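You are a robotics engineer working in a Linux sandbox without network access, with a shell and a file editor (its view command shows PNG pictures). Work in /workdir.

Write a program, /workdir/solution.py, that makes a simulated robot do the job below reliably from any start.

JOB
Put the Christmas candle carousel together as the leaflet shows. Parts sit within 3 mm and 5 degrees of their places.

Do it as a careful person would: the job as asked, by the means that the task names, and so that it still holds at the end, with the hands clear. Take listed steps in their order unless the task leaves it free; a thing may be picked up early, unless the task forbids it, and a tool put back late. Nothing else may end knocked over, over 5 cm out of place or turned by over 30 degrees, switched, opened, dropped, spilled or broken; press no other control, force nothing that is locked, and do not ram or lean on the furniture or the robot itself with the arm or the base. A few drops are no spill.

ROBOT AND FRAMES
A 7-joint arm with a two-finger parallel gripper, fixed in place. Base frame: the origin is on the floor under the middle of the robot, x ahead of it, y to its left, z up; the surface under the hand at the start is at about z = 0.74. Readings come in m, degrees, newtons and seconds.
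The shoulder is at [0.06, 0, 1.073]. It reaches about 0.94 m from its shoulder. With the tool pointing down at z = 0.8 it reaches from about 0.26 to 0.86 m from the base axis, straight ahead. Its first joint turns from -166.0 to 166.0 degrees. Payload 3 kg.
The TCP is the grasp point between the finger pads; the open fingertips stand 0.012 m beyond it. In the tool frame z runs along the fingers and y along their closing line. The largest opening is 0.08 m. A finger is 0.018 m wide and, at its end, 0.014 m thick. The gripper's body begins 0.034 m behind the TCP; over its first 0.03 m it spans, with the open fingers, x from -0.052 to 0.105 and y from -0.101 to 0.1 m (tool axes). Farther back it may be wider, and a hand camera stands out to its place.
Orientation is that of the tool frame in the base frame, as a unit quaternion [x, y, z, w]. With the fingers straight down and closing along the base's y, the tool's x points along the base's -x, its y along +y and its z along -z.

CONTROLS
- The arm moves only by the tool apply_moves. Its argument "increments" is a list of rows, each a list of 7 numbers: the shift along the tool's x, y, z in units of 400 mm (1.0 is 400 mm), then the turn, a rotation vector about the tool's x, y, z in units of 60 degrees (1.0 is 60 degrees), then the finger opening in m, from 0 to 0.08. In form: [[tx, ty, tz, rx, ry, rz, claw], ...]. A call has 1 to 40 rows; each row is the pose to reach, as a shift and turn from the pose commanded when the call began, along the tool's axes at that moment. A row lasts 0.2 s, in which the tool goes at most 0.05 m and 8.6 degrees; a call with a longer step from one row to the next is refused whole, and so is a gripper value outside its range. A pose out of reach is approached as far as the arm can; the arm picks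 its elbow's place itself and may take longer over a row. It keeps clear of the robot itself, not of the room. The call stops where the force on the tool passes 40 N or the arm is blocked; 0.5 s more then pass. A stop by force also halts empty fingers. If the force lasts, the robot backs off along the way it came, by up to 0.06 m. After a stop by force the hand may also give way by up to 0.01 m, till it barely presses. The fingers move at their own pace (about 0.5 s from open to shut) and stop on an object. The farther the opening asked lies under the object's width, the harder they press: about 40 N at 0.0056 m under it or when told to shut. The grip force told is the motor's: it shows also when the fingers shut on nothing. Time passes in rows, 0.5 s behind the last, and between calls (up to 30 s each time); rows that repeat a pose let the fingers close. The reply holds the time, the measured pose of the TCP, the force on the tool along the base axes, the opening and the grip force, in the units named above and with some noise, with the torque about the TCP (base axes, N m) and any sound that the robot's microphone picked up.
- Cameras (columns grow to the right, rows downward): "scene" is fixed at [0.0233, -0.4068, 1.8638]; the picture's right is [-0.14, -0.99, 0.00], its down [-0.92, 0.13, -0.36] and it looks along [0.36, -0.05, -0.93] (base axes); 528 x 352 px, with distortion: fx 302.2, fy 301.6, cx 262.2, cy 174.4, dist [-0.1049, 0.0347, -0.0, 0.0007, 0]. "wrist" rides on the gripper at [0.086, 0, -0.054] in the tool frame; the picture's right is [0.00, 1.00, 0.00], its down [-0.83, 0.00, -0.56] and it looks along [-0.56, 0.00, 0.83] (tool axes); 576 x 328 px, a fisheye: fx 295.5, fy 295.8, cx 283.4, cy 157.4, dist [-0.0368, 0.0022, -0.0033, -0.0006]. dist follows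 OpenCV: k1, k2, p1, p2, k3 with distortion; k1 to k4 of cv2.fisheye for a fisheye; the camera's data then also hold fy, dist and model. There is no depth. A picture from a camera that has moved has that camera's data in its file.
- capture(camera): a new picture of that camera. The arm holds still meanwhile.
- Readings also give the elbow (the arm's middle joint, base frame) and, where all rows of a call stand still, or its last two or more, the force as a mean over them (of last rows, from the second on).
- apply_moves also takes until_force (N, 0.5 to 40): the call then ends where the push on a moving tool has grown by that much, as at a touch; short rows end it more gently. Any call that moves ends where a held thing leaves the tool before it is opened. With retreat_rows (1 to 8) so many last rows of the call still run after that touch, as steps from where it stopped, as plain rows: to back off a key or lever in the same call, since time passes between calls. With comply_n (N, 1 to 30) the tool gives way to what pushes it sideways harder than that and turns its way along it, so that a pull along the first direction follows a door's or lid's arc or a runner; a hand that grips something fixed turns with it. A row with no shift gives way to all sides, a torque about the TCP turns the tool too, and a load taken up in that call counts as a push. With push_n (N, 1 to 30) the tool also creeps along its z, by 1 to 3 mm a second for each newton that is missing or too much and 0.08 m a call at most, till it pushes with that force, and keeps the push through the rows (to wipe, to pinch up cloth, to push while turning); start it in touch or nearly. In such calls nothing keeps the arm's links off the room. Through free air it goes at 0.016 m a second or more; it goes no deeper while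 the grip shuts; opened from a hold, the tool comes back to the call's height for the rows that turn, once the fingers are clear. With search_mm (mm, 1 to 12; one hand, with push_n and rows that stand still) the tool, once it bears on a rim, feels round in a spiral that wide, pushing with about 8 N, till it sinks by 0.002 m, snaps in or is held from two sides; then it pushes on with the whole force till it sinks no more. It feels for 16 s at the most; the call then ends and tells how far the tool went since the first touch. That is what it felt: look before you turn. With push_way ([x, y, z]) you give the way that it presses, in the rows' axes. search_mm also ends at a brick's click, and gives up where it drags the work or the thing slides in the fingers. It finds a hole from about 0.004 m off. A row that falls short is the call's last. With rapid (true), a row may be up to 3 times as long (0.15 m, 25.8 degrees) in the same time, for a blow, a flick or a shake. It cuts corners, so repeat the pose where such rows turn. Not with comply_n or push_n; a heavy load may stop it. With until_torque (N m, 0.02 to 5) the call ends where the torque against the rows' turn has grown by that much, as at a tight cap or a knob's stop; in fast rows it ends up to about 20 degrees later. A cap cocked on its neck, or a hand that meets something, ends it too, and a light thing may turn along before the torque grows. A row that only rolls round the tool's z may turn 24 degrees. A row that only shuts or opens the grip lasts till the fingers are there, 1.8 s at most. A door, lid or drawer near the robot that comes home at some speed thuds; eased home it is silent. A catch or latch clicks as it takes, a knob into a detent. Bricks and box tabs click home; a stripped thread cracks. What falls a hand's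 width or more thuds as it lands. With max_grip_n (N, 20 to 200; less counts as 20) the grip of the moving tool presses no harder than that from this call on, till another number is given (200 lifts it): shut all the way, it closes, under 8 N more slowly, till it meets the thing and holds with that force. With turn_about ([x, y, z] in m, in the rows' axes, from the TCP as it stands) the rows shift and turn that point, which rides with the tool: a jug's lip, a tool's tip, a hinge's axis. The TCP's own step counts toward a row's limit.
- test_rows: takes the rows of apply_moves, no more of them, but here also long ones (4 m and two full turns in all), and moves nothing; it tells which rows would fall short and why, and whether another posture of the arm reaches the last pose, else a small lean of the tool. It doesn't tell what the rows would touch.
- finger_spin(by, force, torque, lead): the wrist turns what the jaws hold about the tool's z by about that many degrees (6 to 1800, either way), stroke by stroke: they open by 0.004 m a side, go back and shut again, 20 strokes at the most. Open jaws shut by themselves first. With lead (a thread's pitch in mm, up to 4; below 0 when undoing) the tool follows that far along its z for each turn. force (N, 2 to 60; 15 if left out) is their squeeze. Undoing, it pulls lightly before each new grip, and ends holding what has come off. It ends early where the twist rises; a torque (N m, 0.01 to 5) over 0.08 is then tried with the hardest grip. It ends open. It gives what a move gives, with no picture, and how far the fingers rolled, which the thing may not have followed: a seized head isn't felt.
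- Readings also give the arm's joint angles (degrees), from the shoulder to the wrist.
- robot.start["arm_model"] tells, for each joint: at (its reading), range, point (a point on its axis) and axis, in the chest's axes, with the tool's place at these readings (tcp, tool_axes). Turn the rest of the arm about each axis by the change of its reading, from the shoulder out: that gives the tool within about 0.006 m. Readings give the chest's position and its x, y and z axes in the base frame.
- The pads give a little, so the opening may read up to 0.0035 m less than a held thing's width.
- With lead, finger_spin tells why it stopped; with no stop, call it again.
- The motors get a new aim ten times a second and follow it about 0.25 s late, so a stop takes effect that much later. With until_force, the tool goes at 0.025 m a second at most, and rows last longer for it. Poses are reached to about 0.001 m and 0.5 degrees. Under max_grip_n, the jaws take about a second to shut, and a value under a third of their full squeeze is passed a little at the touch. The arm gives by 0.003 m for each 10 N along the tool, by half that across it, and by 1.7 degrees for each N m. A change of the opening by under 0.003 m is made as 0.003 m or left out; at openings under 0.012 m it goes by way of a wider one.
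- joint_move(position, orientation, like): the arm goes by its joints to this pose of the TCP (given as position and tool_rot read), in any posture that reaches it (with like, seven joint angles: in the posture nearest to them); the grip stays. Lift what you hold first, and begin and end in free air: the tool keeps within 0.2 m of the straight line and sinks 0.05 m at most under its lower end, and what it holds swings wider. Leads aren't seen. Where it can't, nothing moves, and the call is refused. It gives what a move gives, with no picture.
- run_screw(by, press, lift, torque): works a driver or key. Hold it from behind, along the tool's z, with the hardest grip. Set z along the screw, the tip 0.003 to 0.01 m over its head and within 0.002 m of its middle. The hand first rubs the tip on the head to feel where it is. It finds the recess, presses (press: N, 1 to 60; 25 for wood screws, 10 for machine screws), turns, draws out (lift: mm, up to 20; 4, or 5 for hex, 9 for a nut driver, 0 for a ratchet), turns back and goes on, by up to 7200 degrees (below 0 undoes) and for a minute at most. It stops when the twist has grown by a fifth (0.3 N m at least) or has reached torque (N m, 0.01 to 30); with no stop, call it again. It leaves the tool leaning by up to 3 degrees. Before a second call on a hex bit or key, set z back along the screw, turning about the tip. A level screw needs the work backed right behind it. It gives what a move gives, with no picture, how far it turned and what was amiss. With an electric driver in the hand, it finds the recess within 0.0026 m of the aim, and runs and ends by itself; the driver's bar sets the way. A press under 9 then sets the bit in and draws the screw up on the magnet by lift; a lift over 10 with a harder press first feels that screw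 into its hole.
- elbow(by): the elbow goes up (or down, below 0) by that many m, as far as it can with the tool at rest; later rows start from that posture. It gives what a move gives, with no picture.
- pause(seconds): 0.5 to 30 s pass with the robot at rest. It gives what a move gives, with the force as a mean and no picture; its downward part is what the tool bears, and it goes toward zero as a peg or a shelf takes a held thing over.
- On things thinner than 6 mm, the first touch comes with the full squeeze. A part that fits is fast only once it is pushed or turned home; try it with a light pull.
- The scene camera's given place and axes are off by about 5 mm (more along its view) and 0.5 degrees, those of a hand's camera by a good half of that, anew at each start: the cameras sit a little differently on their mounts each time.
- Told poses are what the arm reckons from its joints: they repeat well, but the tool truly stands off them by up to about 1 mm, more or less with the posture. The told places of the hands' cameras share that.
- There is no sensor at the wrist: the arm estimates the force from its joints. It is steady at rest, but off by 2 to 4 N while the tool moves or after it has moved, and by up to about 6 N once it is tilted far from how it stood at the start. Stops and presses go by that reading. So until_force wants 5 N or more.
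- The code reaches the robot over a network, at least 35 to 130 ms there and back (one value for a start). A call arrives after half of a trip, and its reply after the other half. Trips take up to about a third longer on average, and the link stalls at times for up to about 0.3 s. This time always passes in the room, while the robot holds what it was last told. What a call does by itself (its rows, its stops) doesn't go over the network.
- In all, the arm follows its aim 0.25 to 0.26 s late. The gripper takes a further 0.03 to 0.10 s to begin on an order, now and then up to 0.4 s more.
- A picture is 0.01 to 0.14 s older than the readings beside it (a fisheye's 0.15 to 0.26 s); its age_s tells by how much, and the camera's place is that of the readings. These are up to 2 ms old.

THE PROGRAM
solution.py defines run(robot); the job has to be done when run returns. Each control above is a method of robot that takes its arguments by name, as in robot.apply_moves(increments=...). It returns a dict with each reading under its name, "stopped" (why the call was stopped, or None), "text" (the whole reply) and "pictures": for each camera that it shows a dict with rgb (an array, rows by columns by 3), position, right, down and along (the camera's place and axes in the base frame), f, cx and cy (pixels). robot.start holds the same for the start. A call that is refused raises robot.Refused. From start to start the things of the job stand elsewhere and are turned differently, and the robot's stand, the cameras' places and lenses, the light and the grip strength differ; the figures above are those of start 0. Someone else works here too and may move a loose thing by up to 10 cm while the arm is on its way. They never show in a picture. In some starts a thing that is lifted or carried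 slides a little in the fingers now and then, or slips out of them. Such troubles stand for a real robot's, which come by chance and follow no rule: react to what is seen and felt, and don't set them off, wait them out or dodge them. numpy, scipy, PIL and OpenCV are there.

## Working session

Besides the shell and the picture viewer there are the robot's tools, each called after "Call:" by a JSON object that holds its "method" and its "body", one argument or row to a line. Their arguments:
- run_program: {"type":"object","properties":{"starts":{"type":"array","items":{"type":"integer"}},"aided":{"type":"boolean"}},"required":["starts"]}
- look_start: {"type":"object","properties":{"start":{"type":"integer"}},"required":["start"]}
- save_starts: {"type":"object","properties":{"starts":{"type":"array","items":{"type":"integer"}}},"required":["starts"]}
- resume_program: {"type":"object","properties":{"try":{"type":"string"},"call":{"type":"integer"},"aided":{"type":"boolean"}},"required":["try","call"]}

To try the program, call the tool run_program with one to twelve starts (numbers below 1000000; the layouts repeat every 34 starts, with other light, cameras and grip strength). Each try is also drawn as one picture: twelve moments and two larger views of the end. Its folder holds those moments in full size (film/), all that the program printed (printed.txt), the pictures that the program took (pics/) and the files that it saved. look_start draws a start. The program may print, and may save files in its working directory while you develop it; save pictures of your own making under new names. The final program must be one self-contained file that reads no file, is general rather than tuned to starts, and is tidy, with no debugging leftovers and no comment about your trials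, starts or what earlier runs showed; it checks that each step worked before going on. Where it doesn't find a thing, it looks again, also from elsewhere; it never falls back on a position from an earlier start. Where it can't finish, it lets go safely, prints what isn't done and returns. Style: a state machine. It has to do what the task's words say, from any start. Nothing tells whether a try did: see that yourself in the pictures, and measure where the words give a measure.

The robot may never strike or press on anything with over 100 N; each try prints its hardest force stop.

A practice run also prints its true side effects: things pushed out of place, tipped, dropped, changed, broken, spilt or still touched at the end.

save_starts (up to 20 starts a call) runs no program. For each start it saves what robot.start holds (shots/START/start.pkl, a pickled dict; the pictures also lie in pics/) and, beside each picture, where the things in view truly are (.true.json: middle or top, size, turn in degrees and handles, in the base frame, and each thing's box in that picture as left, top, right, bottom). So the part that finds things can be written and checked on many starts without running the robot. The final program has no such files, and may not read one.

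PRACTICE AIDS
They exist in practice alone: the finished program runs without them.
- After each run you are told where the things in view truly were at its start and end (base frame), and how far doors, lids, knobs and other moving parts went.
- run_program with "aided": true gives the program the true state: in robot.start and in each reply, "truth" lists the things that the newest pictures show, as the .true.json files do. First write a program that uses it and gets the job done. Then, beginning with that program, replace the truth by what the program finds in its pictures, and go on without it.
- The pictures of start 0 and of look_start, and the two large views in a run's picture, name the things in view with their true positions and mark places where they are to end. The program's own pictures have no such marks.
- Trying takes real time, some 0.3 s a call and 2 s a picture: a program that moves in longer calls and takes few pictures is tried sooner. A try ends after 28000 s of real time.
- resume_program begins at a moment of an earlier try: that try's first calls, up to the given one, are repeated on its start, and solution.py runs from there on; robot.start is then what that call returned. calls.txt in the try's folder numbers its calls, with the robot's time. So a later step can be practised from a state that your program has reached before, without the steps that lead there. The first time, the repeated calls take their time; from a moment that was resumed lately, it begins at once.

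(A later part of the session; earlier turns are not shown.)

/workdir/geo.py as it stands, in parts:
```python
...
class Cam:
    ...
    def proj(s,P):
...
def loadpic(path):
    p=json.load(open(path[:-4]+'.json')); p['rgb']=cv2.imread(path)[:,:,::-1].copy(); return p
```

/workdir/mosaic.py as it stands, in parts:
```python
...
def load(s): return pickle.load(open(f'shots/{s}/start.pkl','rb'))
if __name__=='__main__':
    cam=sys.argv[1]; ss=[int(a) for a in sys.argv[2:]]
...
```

View /workdir/tmp/a.png

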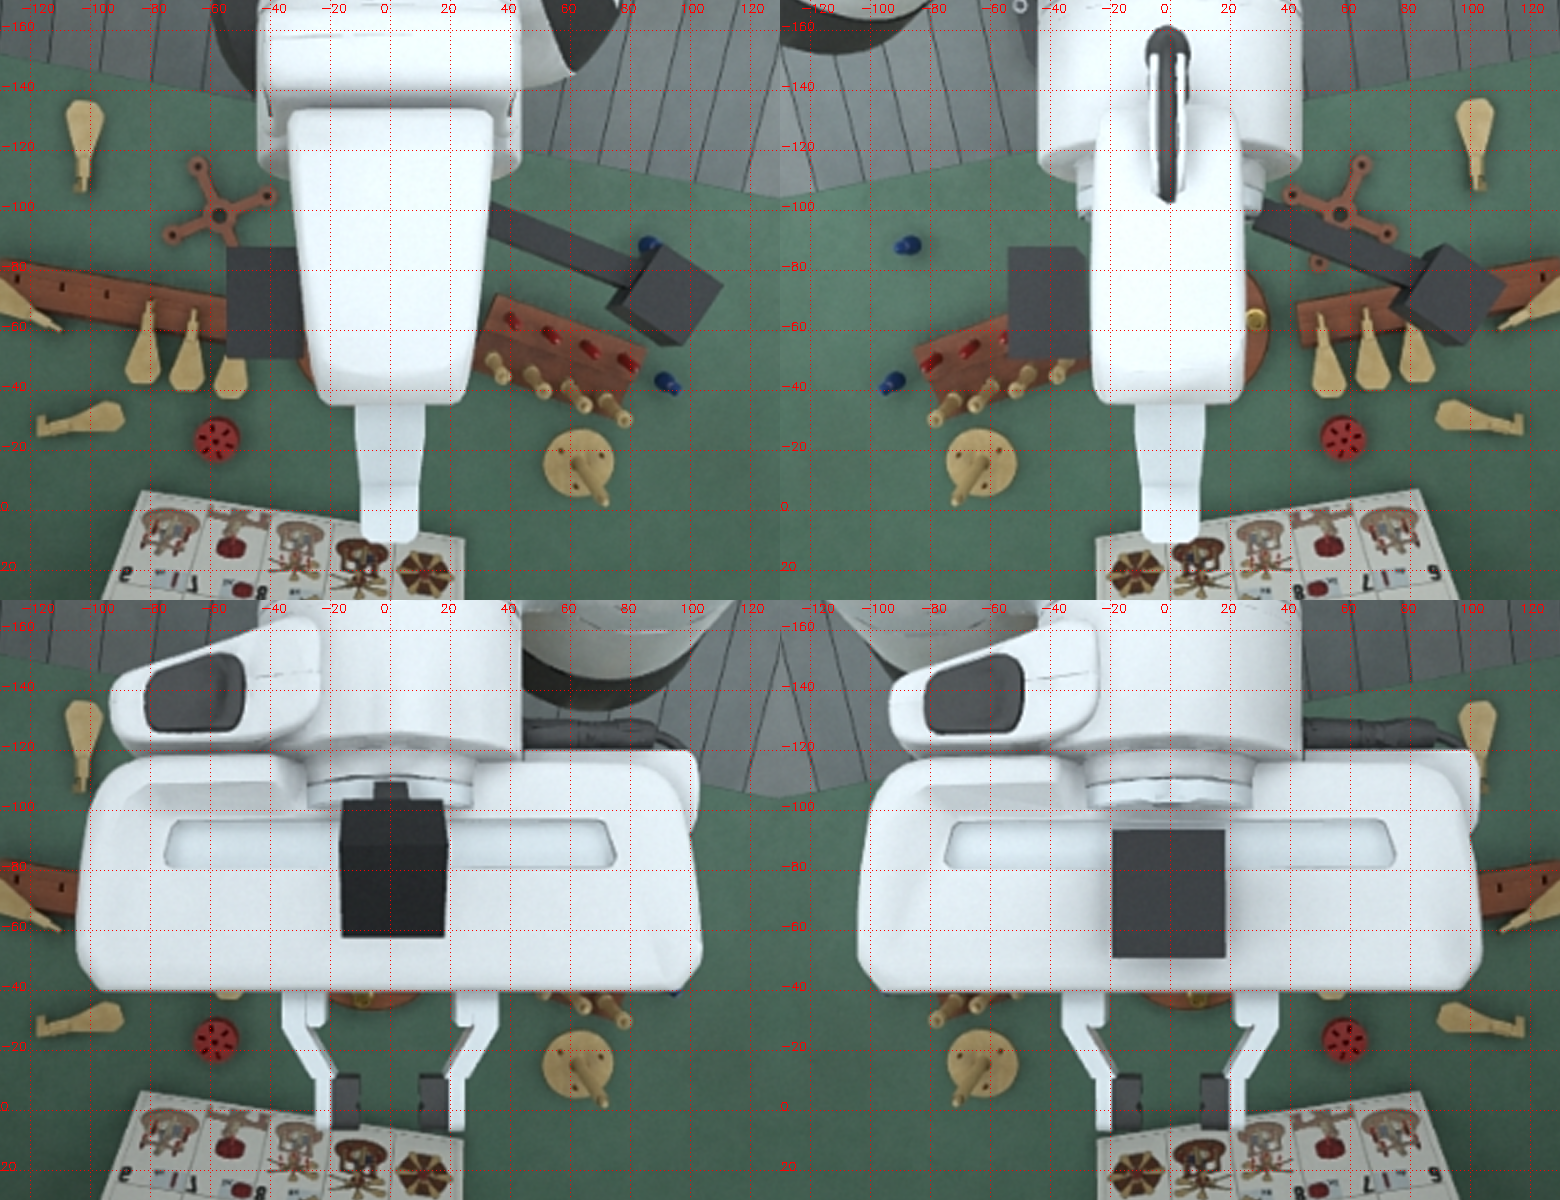

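View /workdir/tmp/b.png

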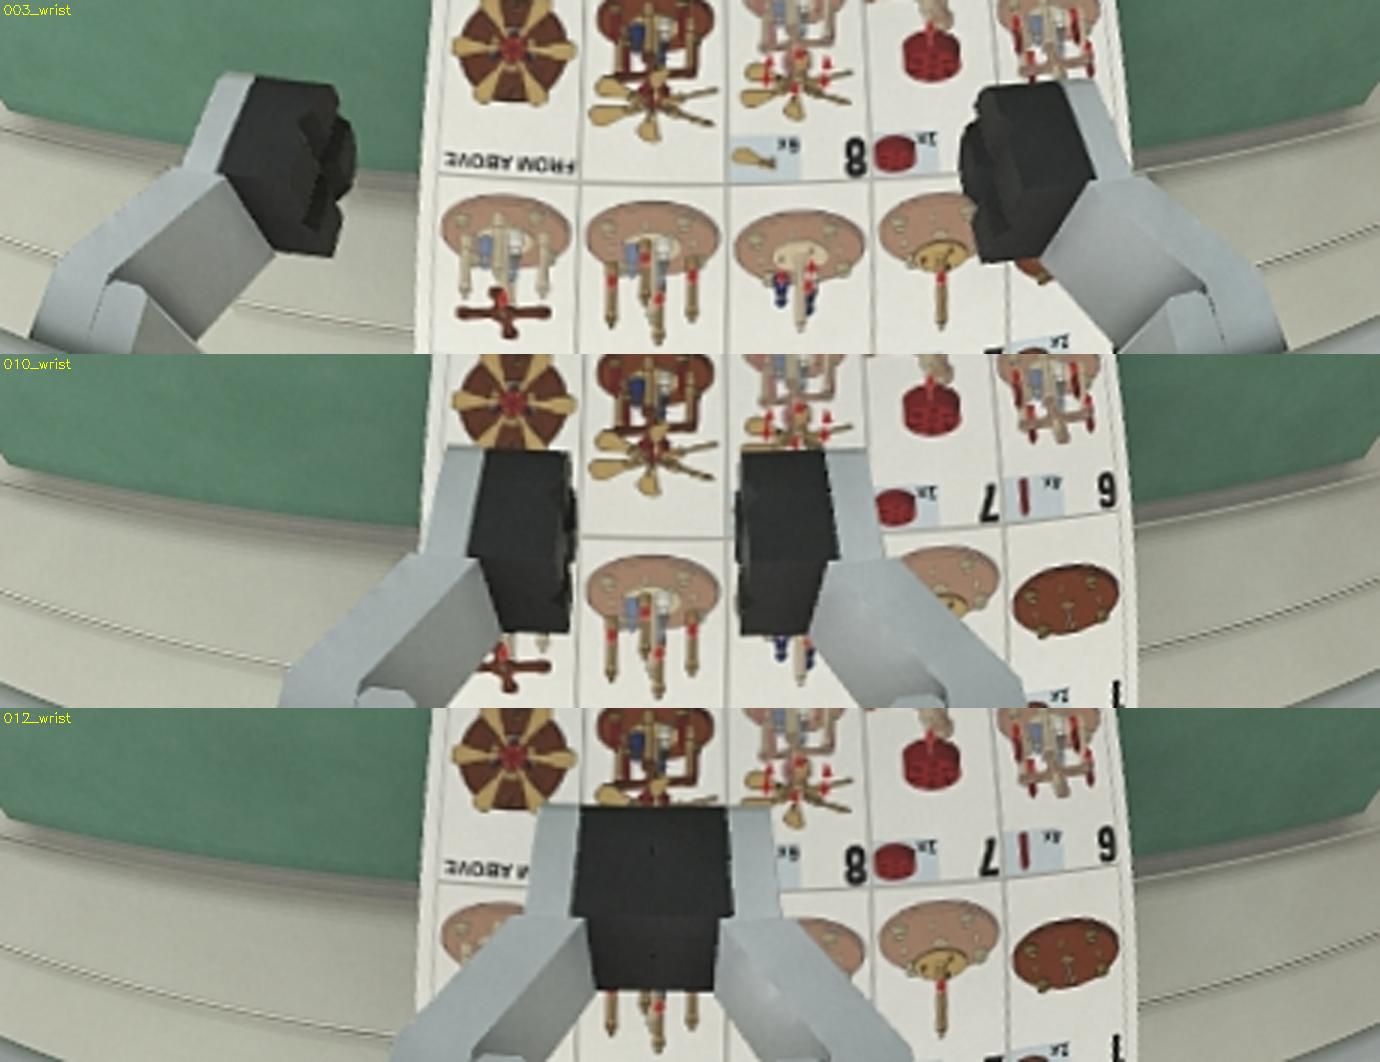

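```bash
mkdir -p /workdir/src; cd /workdir; cat > src/a_head.py <<'E'
"""Builds the Christmas candle carousel in the order of its leaflet."""
import itertools
from collections import namedtuple

import cv2
import numpy as np
from scipy.spatial.transform import Rotation

MM = 0.001
X, Y, Z = np.eye(3)


# ---------------------------------------------------------------- poses (4 x 4 matrices)

def unit(v):
    v = np.asarray(v, float)
    return v / (np.linalg.norm(v, axis=-1, keepdims=True) + 1e-12)


def spin(vector):
    return Rotation.from_rotvec(vector).as_matrix()


def turn(axis, degrees):
    return spin(unit(axis) * np.radians(degrees))


def spin_of(matrix):
    return Rotation.from_matrix(matrix[:3, :3]).as_rotvec()


def pose(position=(0, 0, 0), axes=np.eye(3)):
    result = np.eye(4)
    result[:3, :3], result[:3, 3] = axes, position
    return result


def inverse(frame):
    return pose(-frame[:3, :3].T @ frame[:3, 3], frame[:3, :3].T)


def place(frame, points):
    return np.asarray(points, float) @ frame[:3, :3].T + frame[:3, 3]


def local(frame, points):
    return (np.asarray(points, float) - frame[:3, 3]) @ frame[:3, :3]


def shifted(frame, shift):
    return pose(frame[:3, 3] + shift, frame[:3, :3])


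def turned_about(frame, point, axes):
    return pose(point + axes @ (frame[:3, 3] - point), axes @ frame[:3, :3])


def twist(vector):
    return pose(vector[:3], spin(vector[3:]))


def between(first, second, share):
    return pose(first[:3, 3] + share * (second[:3, 3] - first[:3, 3]),
                first[:3, :3] @ spin(share * spin_of(inverse(first) @ second)))


def apart(first, second):
    """Distance in m and angle in degrees between two poses."""
    step = inverse(first) @ second
    return np.linalg.norm(step[:3, 3]), np.degrees(np.linalg.norm(spin_of(step)))


def heading(vector):
    return np.degrees(np.arctan2(vector[1], vector[0]))


def toward(degrees):
    return np.array([np.cos(np.radians(degrees)), np.sin(np.radians(degrees)), 0.0])


def wrap(degrees, period=360.0):
    return (degrees + period / 2) % period - period / 2


def angle(first, second):
    return np.degrees(np.arccos(np.clip(unit(first) @ unit(second), -1, 1)))


def swing(first, second):
    """The shortest rotation that takes one direction to another."""
    axis = np.cross(first, second)
    if np.linalg.norm(axis) < 1e-9:
        axis = np.cross(first, (0.3, 0.5, 0.8))
    return turn(axis, angle(first, second))


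E
cat > src/b_shape.py <<'E'
# ---------------------------------------------------------------- shapes

GREEN, WOOD, BROWN, RED, BLUE, WHITE, BLACK, BRASS, HOLE, STEEL, OTHER = range(11)


class Shape:
    """A union of upright cone sections and convex prisms. Sizes are given in mm."""

    def __init__(self, spacing=1.2):
        self.spacing = spacing * MM
        self.cones = np.zeros((0, 7))
        self.prisms = []
        self.points = np.zeros((0, 3))
        self.tangents = np.zeros((0, 3))

    def _shares(self, length, least=1):
        count = max(least, int(length / self.spacing + 0.437))
        return (np.arange(count)[:, None] + 0.5) / count

    def _edge(self, points, tangents):
        self.points = np.vstack([self.points, points])
        self.tangents = np.vstack([self.tangents, np.broadcast_to(tangents, points.shape)])

    def lathe(self, colour, profile, at=(0, 0)):
        """Adds a turned piece with a profile of (radius, height) pairs."""
        profile, (x, y) = np.array(profile, float) * MM, np.array(at[:2], float) * MM
        for (r0, z0), (r1, z1) in zip(profile, profile[1:]):
            if z1 > z0:
                self.cones = np.vstack([self.cones, [x, y, z0, z1, r0, r1, colour]])
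        for radius, z in profile:
            a = 2 * np.pi * self._shares(2 * np.pi * min(radius, 0.04), 6)
            self._edge(np.hstack([x + radius * np.cos(a), y + radius * np.sin(a), z + 0 * a]),
                       np.hstack([-np.sin(a), np.cos(a), 0 * a]))
        return self

    def prism(self, colour, outline, low, high, frame=np.eye(4)):
        """Adds a prism over a convex, anticlockwise outline."""
        flat = np.column_stack([np.array(outline, float), np.zeros(len(outline))]) * MM
        bottom, top = place(frame, flat + low * MM * Z), place(frame, flat + high * MM * Z)
        up = frame[:3, 2]
        normals = np.vstack([unit(np.cross(np.roll(top, -1, 0) - top, up)), up, -up])
        self.prisms.append((normals, np.sum(normals * np.vstack([top, top[0], bottom[0]]), 1), colour))
        for starts, ends in ((bottom, np.roll(bottom, -1, 0)), (top, np.roll(top, -1, 0)), (bottom, top)):
            for a, b in zip(starts, ends):
                self._edge(a + self._shares(np.linalg.norm(b - a)) * (b - a), unit(b - a))
        return self

    def box(self, colour, xs, ys, zs, frame=np.eye(4)):
        return self.prism(colour, [(xs[0], ys[0]), (xs[1], ys[0]), (xs[1], ys[1]), (xs[0], ys[1])], *zs, frame)

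    def done(self):
        self.low, self.high = self.points.min(0), self.points.max(0)
        self.centre = (self.low + self.high) / 2
        self.radius = np.linalg.norm(self.points - self.centre, axis=1).max() + self.spacing
        return self

    def outline(self, eye):
        """Points and tangents of all edges, and of the cones' flanks as seen from the eye."""
        points, tangents = [self.points], [self.tangents]
        for x, y, z0, z1, r0, r1, _ in self.cones:
            reach = (r0 + (r1 - r0) * (eye[2] - z0) / (z1 - z0)) / (np.hypot(eye[0] - x, eye[1] - y) + 1e-9)
            for side in (-1, 1):
                a = np.arctan2(eye[1] - y, eye[0] - x) + side * np.arccos(min(1, max(-1, reach)))
                start = np.array([x + r0 * np.cos(a), y + r0 * np.sin(a), z0])
                step = np.array([(r1 - r0) * np.cos(a), (r1 - r0) * np.sin(a), z1 - z0])
                length = np.hypot(r1 - r0, z1 - z0)
                points.append(start + self._shares(length) * step)
                tangents.append(np.broadcast_to(step / length, points[-1].shape))
        return np.vstack(points), np.vstack(tangents)

    def cast(self, eye, rays):
        """Distance to the first hit along each ray, and the colour there."""
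        depths, colours = [], []
        if len(self.cones):
            x, y, z0, z1, r0, r1, colour = self.cones.T[:, :, None]
            dx, dy, dz = rays.T + 1e-12
            slope = (r1 - r0) / (z1 - z0)
            ex, ey, er = eye[0] - x, eye[1] - y, r0 + slope * (eye[2] - z0)
            a = dx * dx + dy * dy - (slope * dz) ** 2
            b = ex * dx + ey * dy - er * slope * dz
            square = b * b - a * (ex * ex + ey * ey - er * er)
            root = np.sqrt(np.maximum(square, 0))
            enter, leave = (-b - root) / a, (-b + root) / a
            widening = slope * dz > 0
            enter = np.where((a < 0) & ~widening, -np.inf, enter)
            leave = np.where((a < 0) & widening, np.inf, leave)
            t0, t1 = (z0 - eye[2]) / dz, (z1 - eye[2]) / dz
            enter, leave = np.maximum(enter, np.minimum(t0, t1)), np.minimum(leave, np.maximum(t0, t1))
            depths.extend(np.where((square > 0) & (enter < leave) & (enter > 0), enter, np.inf))
            colours.extend(colour[:, 0])
        for normals, offsets, colour in self.prisms:
            speed = normals @ rays.T + 1e-12
            t = (offsets - normals @ eye)[:, None] / speed
            enter, leave = np.where(speed < 0, t, -np.inf).max(0), np.where(speed > 0, t, np.inf).min(0)
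            depths.append(np.where((enter < leave) & (enter > 0), enter, np.inf))
            colours.append(colour)
        depths = np.array(depths)
        return depths.min(0), np.array(colours, int)[depths.argmin(0)]

    def distance(self, points):
        """A lower bound on each point's distance from the shape; negative inside."""
        result = np.full(len(points), np.inf)
        if len(self.cones):
            x, y, z0, z1, r0, r1, _ = self.cones.T[:, :, None]
            share = np.clip((points[:, 2] - z0) / (z1 - z0), 0, 1)
            side = np.hypot(points[:, 0] - x, points[:, 1] - y) - r0 - (r1 - r0) * share
            end = np.maximum(z0 - points[:, 2], points[:, 2] - z1)
            result = np.where((side > 0) & (end > 0), np.hypot(side, end), np.maximum(side, end)).min(0)
        for normals, offsets, _ in self.prisms:
            result = np.minimum(result, (normals @ points.T - offsets[:, None]).max(0))
        return result


class Body:
    """A shape at a pose."""

    def __init__(self, name, shape, frame):
        self.name, self.shape, self.pose = name, shape, frame

    @property
    def position(self):
        return self.pose[:3, 3]

    @property
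    def centre(self):
        return place(self.pose, self.shape.centre)

    @property
    def tilt(self):
        return angle(self.pose[:3, 2], Z)


def cast(bodies, eye, rays):
    """Depth, colour and index of the body that each ray meets first."""
    depth, colour, index = np.full(len(rays), np.inf), np.full(len(rays), GREEN), np.full(len(rays), -1)
    for number, body in enumerate(bodies):
        offset = body.centre - eye
        along = rays @ offset
        near = np.flatnonzero((offset @ offset - along ** 2 < body.shape.radius ** 2) & (along > -body.shape.radius))
        if len(near):
            hit, paint = body.shape.cast(local(body.pose, eye), rays[near] @ body.pose[:3, :3])
            first = hit < depth[near]
            depth[near[first]], colour[near[first]], index[near[first]] = hit[first], paint[first], number
    return depth, colour, index


E
cat > tmp/tri.py <<'E'
import sys; sys.path.insert(0,'.')
from geo import *
from scipy.optimize import least_squares
# hand-picked points (mosaic coords /1.5)
def C(n): return Cam(loadpic(f'runs/005_start2/pics/{n:03d}_wrist.png'))
def m(x,y): return np.array([(x%864+.5)/1.5-.5,(y%492+.5)/1.5-.5])
obs={'pin':{4:(422,239),7:(1284,302),9:(419,797),12:(1285,820),15:(420.5,1259)},
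'pegA':{4:(348,157),7:(1189,162),9:(518,661)} ,
'pegB':{4:(503,163),7:(1386,169),9:(323,654),12:(1394,695),15:(495,1299)},
'pegC':{4:(496,319),7:(1360,311),9:(337,799),12:(1358,778),15:(511,1147)},
'pegD':{4:(341,312),7:(1202,306),9:(496,805),12:(1208,775),15:(337,1141)},
'hub':{20:(1283,1232),22:(418.5,1730),25:(1284.5,1725.5)}}
obs['pegA']={4:(348,157),7:(1189,162),9:(523,661),12:(1182,690),15:(343,1293)}
obs['pegB']={4:(503,163),7:(1386,169),9:(496,805),12:(1394,695),15:(337,1141)}
obs['pegD']={4:(341,312),7:(1202,306),9:(323,654),12:(1208,775),15:(495,1299)}
obs['cupA']={4:(428.5,93),7:(1291,73),9:(581,739),12:(1293,622),15:(272,1219)}
obs['cupB']={4:(567,243),7:(1445,241),9:(414,846),12:(1444,742),15:(427,1065)}
obs['cupC']={4:(415.5,381),7:(1280,354),9:(258,731),15:(570,1228)}
obs['cupD']={4:(279,231),7:(1125,238),9:(426,571),12:(1123,736),15:(417,1351)}
import glob; print([f[-13:-10] for f in sorted(glob.glob('runs/005_start2/pics/*wrist.png'))])
cams={n:C(n) for o in obs.values() for n in o}; base={n:(c.pos.copy(),c.R.copy()) for n,c in cams.items()}
def res(x):
    for n,c in cams.items(): c.pos=base[n][0]+base[n][1]@x[:3]; c.R=base[n][1]@Rot.from_rotvec(x[3:6]).as_matrix()
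    return np.concatenate([cams[n].proj(x[6+3*i:9+3*i])-m(*p) for i,o in enumerate(obs.values()) for n,p in o.items()])
x0=np.r_[np.zeros(6),np.tile([.38,.38,.77],len(obs))]; x0[6+15+1]=.62
s=least_squares(res,x0); print(s.x[:6].round(4), s.fun.std())
for i,k in enumerate(obs): p=s.x[6+3*i:9+3*i]; print(k,p.round(4),np.linalg.norm((p-s.x[6:9])[:2]).round(4),np.degrees(np.arctan2(*(p-s.x[6:9])[1::-1])).round(1))
E
python3 tmp/tri.py
```

```text
['000', '004', '007', '009', '012', '015', '020', '022', '025', '030', '032', '035', '040', '042', '045', '047', '051', '053', '056', '058', '062', '065', '067', '072', '074', '077']
[ 0.0013 -0.0017  0.0012 -0.0096  0.0048 -0.0081] 0.5786052561916897
pin [0.3808 0.3807 0.8139] 0.0 0.0
pegA [0.3791 0.3196 0.774 ] 0.0611 -91.7
pegB [0.3199 0.3826 0.7738] 0.061 178.2
pegC [0.3832 0.4419 0.7734] 0.0613 87.8
pegD [0.4421 0.3786 0.774 ] 0.0613 -2.0
hub [0.3838 0.6205 0.7629] 0.2398 89.3
cupA [0.3212 0.3242 0.7716] 0.0821 -136.5
cupB [0.3244 0.4403 0.7708] 0.0821 133.4
cupC [0.4405 0.4366 0.7722] 0.0817 43.2
cupD [0.4364 0.3214 0.7734] 0.0813 -46.9
```

```bash
cd /workdir; cat > src/d_view.py <<'E'
# ---------------------------------------------------------------- pictures

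# Mean and spread of log(red / green), log(green / blue) and log(brightness), the table cloth being zero.
PAINTS = {
    GREEN: ((0.00, 0.00, -0.2), (0.09, 0.09, 0.50)),
    WOOD: ((0.52, 0.26, 0.25), (0.08, 0.12, 0.42)),
    BROWN: ((0.83, 0.20, -0.3), (0.12, 0.13, 0.55)),
    RED: ((1.40, -0.17, -0.5), (0.28, 0.13, 0.50)),
    BLUE: ((-0.15, -0.80, -0.6), (0.20, 0.25, 0.50)),
    WHITE: ((0.33, -0.13, 0.30), (0.07, 0.09, 0.40)),
    BLACK: ((0.30, -0.17, -1.0), (0.10, 0.11, 0.40)),
    BRASS: ((0.58, 0.72, -0.2), (0.20, 0.25, 0.70)),
    HOLE: ((0.95, -0.05, -1.5), (0.45, 0.25, 0.45)),
    STEEL: ((0.50, -0.03, -0.1), (0.20, 0.16, 0.60)),
    OTHER: ((0.40, 0.00, 0.0), (9.0, 9.0, 9.0)),
}
PAINT_MEAN, PAINT_SPREAD = (np.array([PAINTS[k][i] for k in sorted(PAINTS)], np.float32) for i in (0, 1))
USUAL_CLOTH = np.array([-0.33, 0.17, 4.7], np.float32)


def tones(rgb):
    log = np.log(np.maximum(rgb, 0) + 8)
    return np.stack([log[..., 0] - log[..., 1], log[..., 1] - log[..., 2],
                     np.log(np.maximum(rgb.mean(-1), 0) + 8)], -1)


class View:
    """A picture with its lens and pose; for the wrist camera also the tool's pose and opening."""

    def __init__(self, picture, camera=None, tool=None, opening=0.0):
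        self.rgb = np.ascontiguousarray(picture["rgb"], np.float32)
        self.size = np.array(self.rgb.shape[1::-1])
        self.focal = np.array([picture["f"], picture.get("fy", picture["f"])])
        self.middle = np.array([picture["cx"], picture["cy"]])
        self.dist = np.array(picture.get("dist", np.zeros(5)), float)
        self.fisheye = picture.get("model") == "fisheye"
        self.camera = self.told(picture) if camera is None else camera
        self.tool, self.opening = tool, opening
        tone = tones(cv2.blur(self.rgb, (3, 3))[::3, ::3]).reshape(-1, 3)
        cloth = tone[(tone[:, 0] < -0.17) & (tone[:, 1] > 0.02) & (tone[:, 1] - tone[:, 0] > 0.3)]
        self.cloth = np.median(cloth, 0) if len(cloth) > 200 else USUAL_CLOTH

    @staticmethod
    def told(picture):
        axes = np.array([picture["right"], picture["down"], picture["along"]], float).T
        return pose(picture["position"], Rotation.from_matrix(axes).as_matrix())

    @property
    def eye(self):
        return self.camera[:3, 3]

    def lens(self, points):
        """Pixels of points given in the camera's frame."""
        x, y, z, k = points[..., 0], points[..., 1], points[..., 2], self.dist
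        if self.fisheye:
            r = np.hypot(x, y) + 1e-12
            a = np.minimum(np.arctan2(r, z), 1.5)
            s = a * a
            scale = a * (1 + s * (k[0] + s * (k[1] + s * (k[2] + s * k[3])))) / r
            return np.stack([x * scale, y * scale], -1) * self.focal + self.middle
        z = np.maximum(z, 0.5 * np.hypot(x, y) + 1e-9)
        x, y = x / z, y / z
        s = x * x + y * y
        scale = 1 + s * (k[0] + s * (k[1] + s * k[4]))
        return np.stack([x * scale + 2 * k[2] * x * y + k[3] * (s + 2 * x * x),
                         y * scale + k[2] * (s + 2 * y * y) + 2 * k[3] * x * y], -1) * self.focal + self.middle

    def project(self, points):
        return self.lens(local(self.camera, points))

    def rays(self, pixels):
        ideal = (pixels - self.middle) / self.focal
        for _ in range(6):
            r = np.linalg.norm(ideal, axis=-1, keepdims=True) + 1e-12
            a = r if self.fisheye else np.arctan(r)
            rays = np.concatenate([ideal * np.sin(a) / r, np.cos(a)], -1)
            ideal = ideal + 1.08 * (pixels - self.lens(rays)) / self.focal
        return rays @ self.camera[:3, :3].T

    def on_level(self, pixels, height):
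        rays = self.rays(pixels)
        return self.eye + rays * (height - self.eye[2]) / np.minimum(rays[..., 2:], -1e-3)

    def shows(self, pixels, margin=2):
        inside = np.all((pixels > margin) & (pixels < self.size - 1 - margin), -1)
        if self.fisheye:
            inside &= np.linalg.norm((pixels - self.middle) / self.focal, axis=-1) < 1.02
        return inside

    def sample(self, pixels):
        flat = np.asarray(pixels, np.float32).reshape(-1, 2)
        padded = np.vstack([flat, np.zeros((1024 - len(flat) % 1024, 2), np.float32)]).reshape(-1, 1024, 2)
        rgb = cv2.remap(self.rgb, padded, None, cv2.INTER_LINEAR, borderMode=cv2.BORDER_REPLICATE)
        return rgb.reshape(-1, 3)[:len(flat)].reshape(np.shape(pixels)[:-1] + (3,))

    def likeness(self, rgb, colour):
        """From 0 to 1: how well these pixel values suit a colour class."""
        gap = (tones(rgb) - self.cloth - PAINT_MEAN[colour]) / PAINT_SPREAD[colour]
        return 1 / (1 + (np.sum(gap * gap, -1) / 8) ** 2)


E
cat > src/e_fit.py <<'E'
# ---------------------------------------------------------------- fitting shapes to edges

Edges = namedtuple("Edges", "index points normals pixels found")


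def visible_edges(view, body, others):
    """Outline points of a body with one colour on one side and another on the other."""
    points, tangents = body.shape.outline(local(body.pose, view.eye))
    pixels = view.project(place(body.pose, points))
    along = view.project(place(body.pose, points + 1e-4 * tangents)) - pixels
    normals = unit(along)[:, ::-1] * (1, -1)
    depth = np.linalg.norm(place(body.pose, points) - view.eye, axis=1)
    index = np.flatnonzero(view.shows(pixels, 5) & (np.linalg.norm(along, axis=1) * depth > 3e-5 * view.focal[0]))
    ray = unit(place(body.pose, points[index]) - view.eye)
    step = view.rays(pixels[index] + normals[index]) - view.rays(pixels[index])

    def probe(bodies, offsets):
        found = cast(bodies, view.eye, unit(np.vstack([ray + offset * step for offset in offsets])))
        return (item.reshape(len(offsets), -1) for item in found)

    hit, colour, _ = probe([body], (-0.03, 0.03))
    keep = (colour[0] != colour[1]) & (np.abs(hit.min(0) - depth[index]) < 2.5 * MM)
    index, ray, step = index[keep], ray[keep], step[keep]
    hit, colour, _ = probe([body] + others, (-1.8, -0.03, 0.03, 1.8))
    keep = (colour[0] == colour[1]) & (colour[1] != colour[2]) & (colour[2] == colour[3])
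    keep &= hit[1:3].min(0) > depth[index] - 2.5 * MM
    index = index[keep]
    return index, points[index], normals[index], pixels[index], colour[1, keep], colour[2, keep]


def match_edges(view, body, others, reach):
    """Looks up to `reach` pixels across each expected edge for the change between its two colours."""
    index, points, normals, pixels, before, after = visible_edges(view, body, others)
    if not len(index):
        return Edges(index, points, normals, pixels, np.zeros(0))
    offsets = np.arange(-int(2 * reach) - 6, int(2 * reach) + 7) * 0.5
    line = pixels[:, None] + offsets[:, None] * normals[:, None]
    side = 0.7 * normals[:, None, ::-1] * (1, -1)
    profile = (view.sample(line - side) + view.sample(line + side)) / 2
    first, second = (profile[:, :-10] + profile[:, 2:-8]) / 2, (profile[:, 8:-2] + profile[:, 10:]) / 2
    slope = profile[:, 6:-4] + profile[:, 7:-3] - profile[:, 4:-6] - profile[:, 3:-7]
    offsets, rows = offsets[5:-5], np.arange(len(index))
    suits = view.likeness(first, before[:, None]) * view.likeness(second, after[:, None])
    strength = np.linalg.norm(slope, axis=-1)
    peak = (strength[:, 1:-1] >= strength[:, :-2]) & (strength[:, 1:-1] >= strength[:, 2:])
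    score = (np.sqrt(strength) * suits * np.exp(-0.5 * (offsets / reach) ** 2))[:, 1:-1] * peak
    best = score.argmax(1) + 1
    left, top, right = (strength[rows, best + k] for k in (-1, 0, 1))
    offset = offsets[best] + np.clip(0.25 * (right - left) / (2 * top - left - right + 1e-6), -0.3, 0.3)
    found = np.clip(2.5 * suits[rows, best] - 0.25, 0, 1) * np.clip(top / 30 - 0.2, 0, 1) * peak[rows, best - 1]
    return Edges(index, points, normals, pixels + offset[:, None] * normals, found)


def edge_terms(view, frame, edges):
    """Pixel errors across the edges, and their slopes for a twist of the body and of the camera."""
    seen = local(view.camera, place(frame, edges.points))
    pixels = view.lens(seen)
    error = np.sum((pixels - edges.pixels) * edges.normals, 1)
    slope = np.stack([np.sum((view.lens(seen + 1e-5 * axis) - pixels) * edges.normals, 1) for axis in (X, Y, Z)], 1) / 1e-5
    own = slope @ view.camera[:3, :3].T @ frame[:3, :3]
    return error, np.hstack([own, np.cross(edges.points, own)]), -np.hstack([slope, np.cross(seen, slope)])


E
cat > dev.py <<'E'
"""dev helpers: load the source modules into one namespace"""
import glob,os,json,sys,pickle,re,time
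_here=os.path.dirname(os.path.abspath(__file__))
for _f in sorted(glob.glob(_here+'/src/[a-y]_*.py')): exec(compile(open(_f).read(),_f,'exec'))
np.set_printoptions(precision=4,suppress=True,linewidth=170)
def loadpic(path):
    p=json.load(open(path[:-4]+'.json')); p['rgb']=cv2.imread(path)[:,:,::-1].copy(); return p
def shot(s): return pickle.load(open(f'{_here}/shots/{s}/start.pkl','rb'))
def draw(view,bodies,scale=3,crop=None,others=(),reach=3,size=None):
    pts=[];
    for b in bodies:
        o=[x for x in list(bodies)+list(others) if x is not b]
        e=match_edges(view,b,o,reach); pts.append((view.project(place(b.pose,e.points)),e.found))
    allp=np.vstack([p for p,_ in pts]+[np.zeros((0,2))])
    if crop=='auto' and len(allp):
        lo=allp.min(0)-8; hi=allp.max(0)+8; c=(lo+hi)/2; r=(hi-lo).max()/2; lo=c-r; scale=size/(2*r); wh=(size,size)
    elif crop=='auto': lo=np.zeros(2); scale=size/view.size[0]; wh=(size,size)
    elif crop is None: lo=np.zeros(2); wh=tuple((view.size*scale).astype(int))
    else: lo=np.array(crop[:2],float); wh=(int((crop[2]-crop[0])*scale),int((crop[3]-crop[1])*scale))
    im=cv2.warpAffine(np.ascontiguousarray(view.rgb[:,:,::-1]).astype('u1'),np.array([[scale,0,-lo[0]*scale],[0,scale,-lo[1]*scale]]),wh,flags=cv2.INTER_CUBIC)
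    for p,f in pts:
        for q,w in zip((p-lo)*scale,f):
            cv2.circle(im,tuple((q*16).astype(int)),16 if scale>1.6 else 4,(255,255,0) if w>0.3 else (255,0,255),-1,cv2.LINE_AA,4)
    return im
def sheet(ims,cols,path='/workdir/tmp/a.png'):
    h=max(i.shape[0] for i in ims); w=max(i.shape[1] for i in ims)
    ims=[np.pad(i,((0,h-i.shape[0]),(0,w-i.shape[1]),(0,0))) for i in ims]
    while len(ims)%cols: ims.append(ims[0]*0)
    cv2.imwrite(path,np.vstack([np.hstack(ims[i:i+cols]) for i in range(0,len(ims),cols)]))
E
cat > tmp/prof.py <<'E'
import sys; sys.path.insert(0,'.')
from dev import *
D=twist(np.array([0.0013,-0.0017,0.0012,-0.0096,0.0048,-0.0081]))
def V(r,n):
    v=View(loadpic(f'runs/{r:03d}_start2/pics/{n:03d}_wrist.png')); v.camera=v.camera@D; return v
def side(v,p,z0,z1,w=0.02,s=7000):
    d=unit(np.r_[p,0]-v.eye*[1,1,0]); t=np.cross(d,Z)
    u,h=np.meshgrid(np.arange(-w,w,1/s),np.arange(z1,z0,-1/s))
    im=v.sample(v.project(np.r_[p,0.74]+u[...,None]*t+h[...,None]*Z))[:,:,::-1].astype('u1').copy()
    for k in range(int(z0*100)+1,int(z1*100)+1):
        y=int((z1-k/100)*s); im[min(y,len(im)-1),::5]=(0,255,255); cv2.putText(im,str(k*10),(0,y),0,0.4,(0,255,255))
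    for k in (-1,0,1): im[::5,int((k/100+w)*s)]=(0,255,255)
    return im
if __name__=='__main__':
    sheet([side(V(5,42),[.314,.239],-.01,.07),side(V(6,7),[.489,.047],-.01,.07),side(V(5,42),[.496,.28],-.0,.135),side(V(5,12),[.496,.28],-.0,.135),side(V(5,42),[.463,.235],-.0,.09),side(V(5,72),[.674,.265],.02,.155)],6)
E
python3 tmp/prof.py
```

```text
(no output)
```

View /workdir/tmp/a.png

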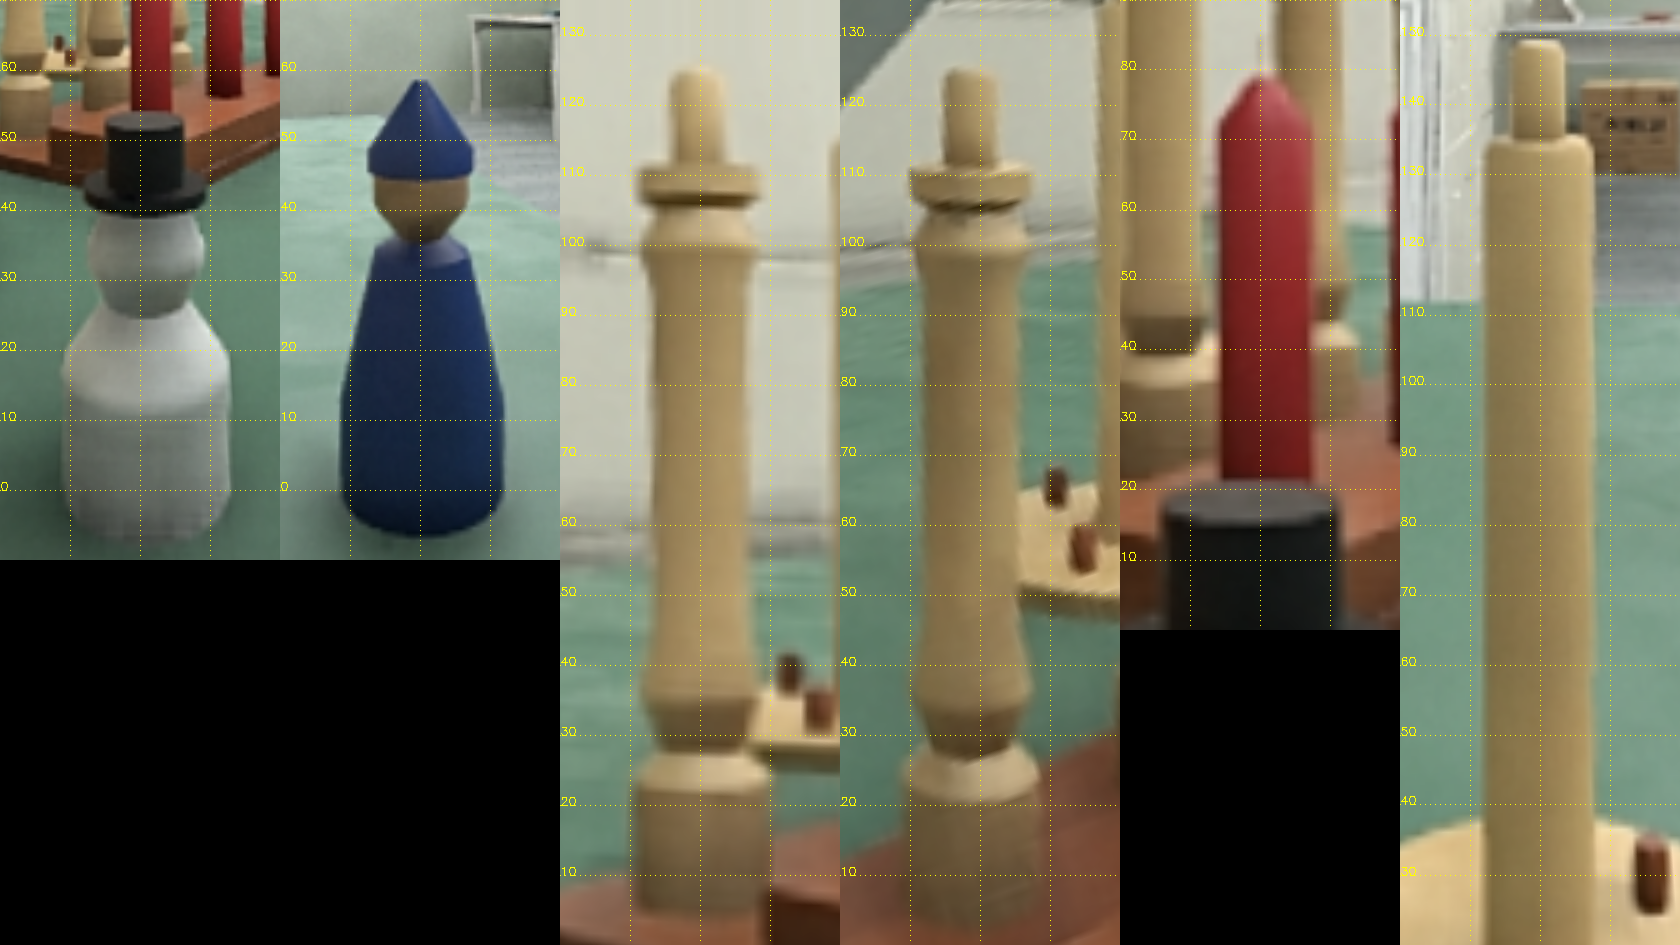

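```bash
cd /workdir; cat > tmp/prof2.py <<'E'
import sys; sys.path.insert(0,'tmp')
from prof import *
def plane(v,o,ex,ey,xs,ys,s=6000):
    u,h=np.meshgrid(np.arange(xs[0],xs[1],1000/s),np.arange(ys[1],ys[0],-1000/s))
    im=v.sample(v.project(np.array(o)+(u[...,None]*ex+h[...,None]*ey)*MM))[:,:,::-1].astype('u1').copy()
    st=10 if s>3000 else 20
    for k in range(int(np.ceil(ys[0]/st))*st,ys[1],st):
        y=int((ys[1]-k)*s/1000); im[min(y,len(im)-1),::5]=(0,255,255); cv2.putText(im,str(k),(0,y),0,0.4,(0,255,255))
    for k in range(int(np.ceil(xs[0]/st))*st,xs[1],st):
        x=int((k-xs[0])*s/1000); im[::5,x]=(0,255,255); cv2.putText(im,str(k),(x,10),0,0.4,(0,255,255))
    return im
if __name__=='__main__':
    ex=toward(45); ey=toward(135); o=np.array([0.31,0.536,0.74])
    ims=[plane(V(6,57),o+0.032*Z,ex,ey,(-70,60),(-40,40))]
    o2=np.array([0.31,0.536,0.74])+0.104*ey
    ims+=[plane(V(6,75),o2,ex,Z,(-70,60),(-20,60)),plane(V(6,65),o,ex,Z,(-70,60),(-20,60))]
    ims+=[plane(V(5,20),[.3838,.6205,.763],toward(-97),toward(-7),(-40,40),(-40,40))]
    ims+=[plane(V(5,30),[.162,.452,.75],toward(148-45),toward(148+45),(-40,80),(-40,40))]
    ims+=[plane(V(5,67),[.557,.237,.746],toward(-35),toward(55),(-130,130),(-110,50),3000)]
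    ims+=[plane(V(6,50),o+0.022*Z,ey,-ex,(20,280),(-30,100),3000),plane(V(5,67),[.557,.237,.76],toward(-35),toward(55),(-130,130),(-100,30),3000)]
    sheet(ims,2)
E
python3 tmp/prof2.py
```

```text
(no output)
```

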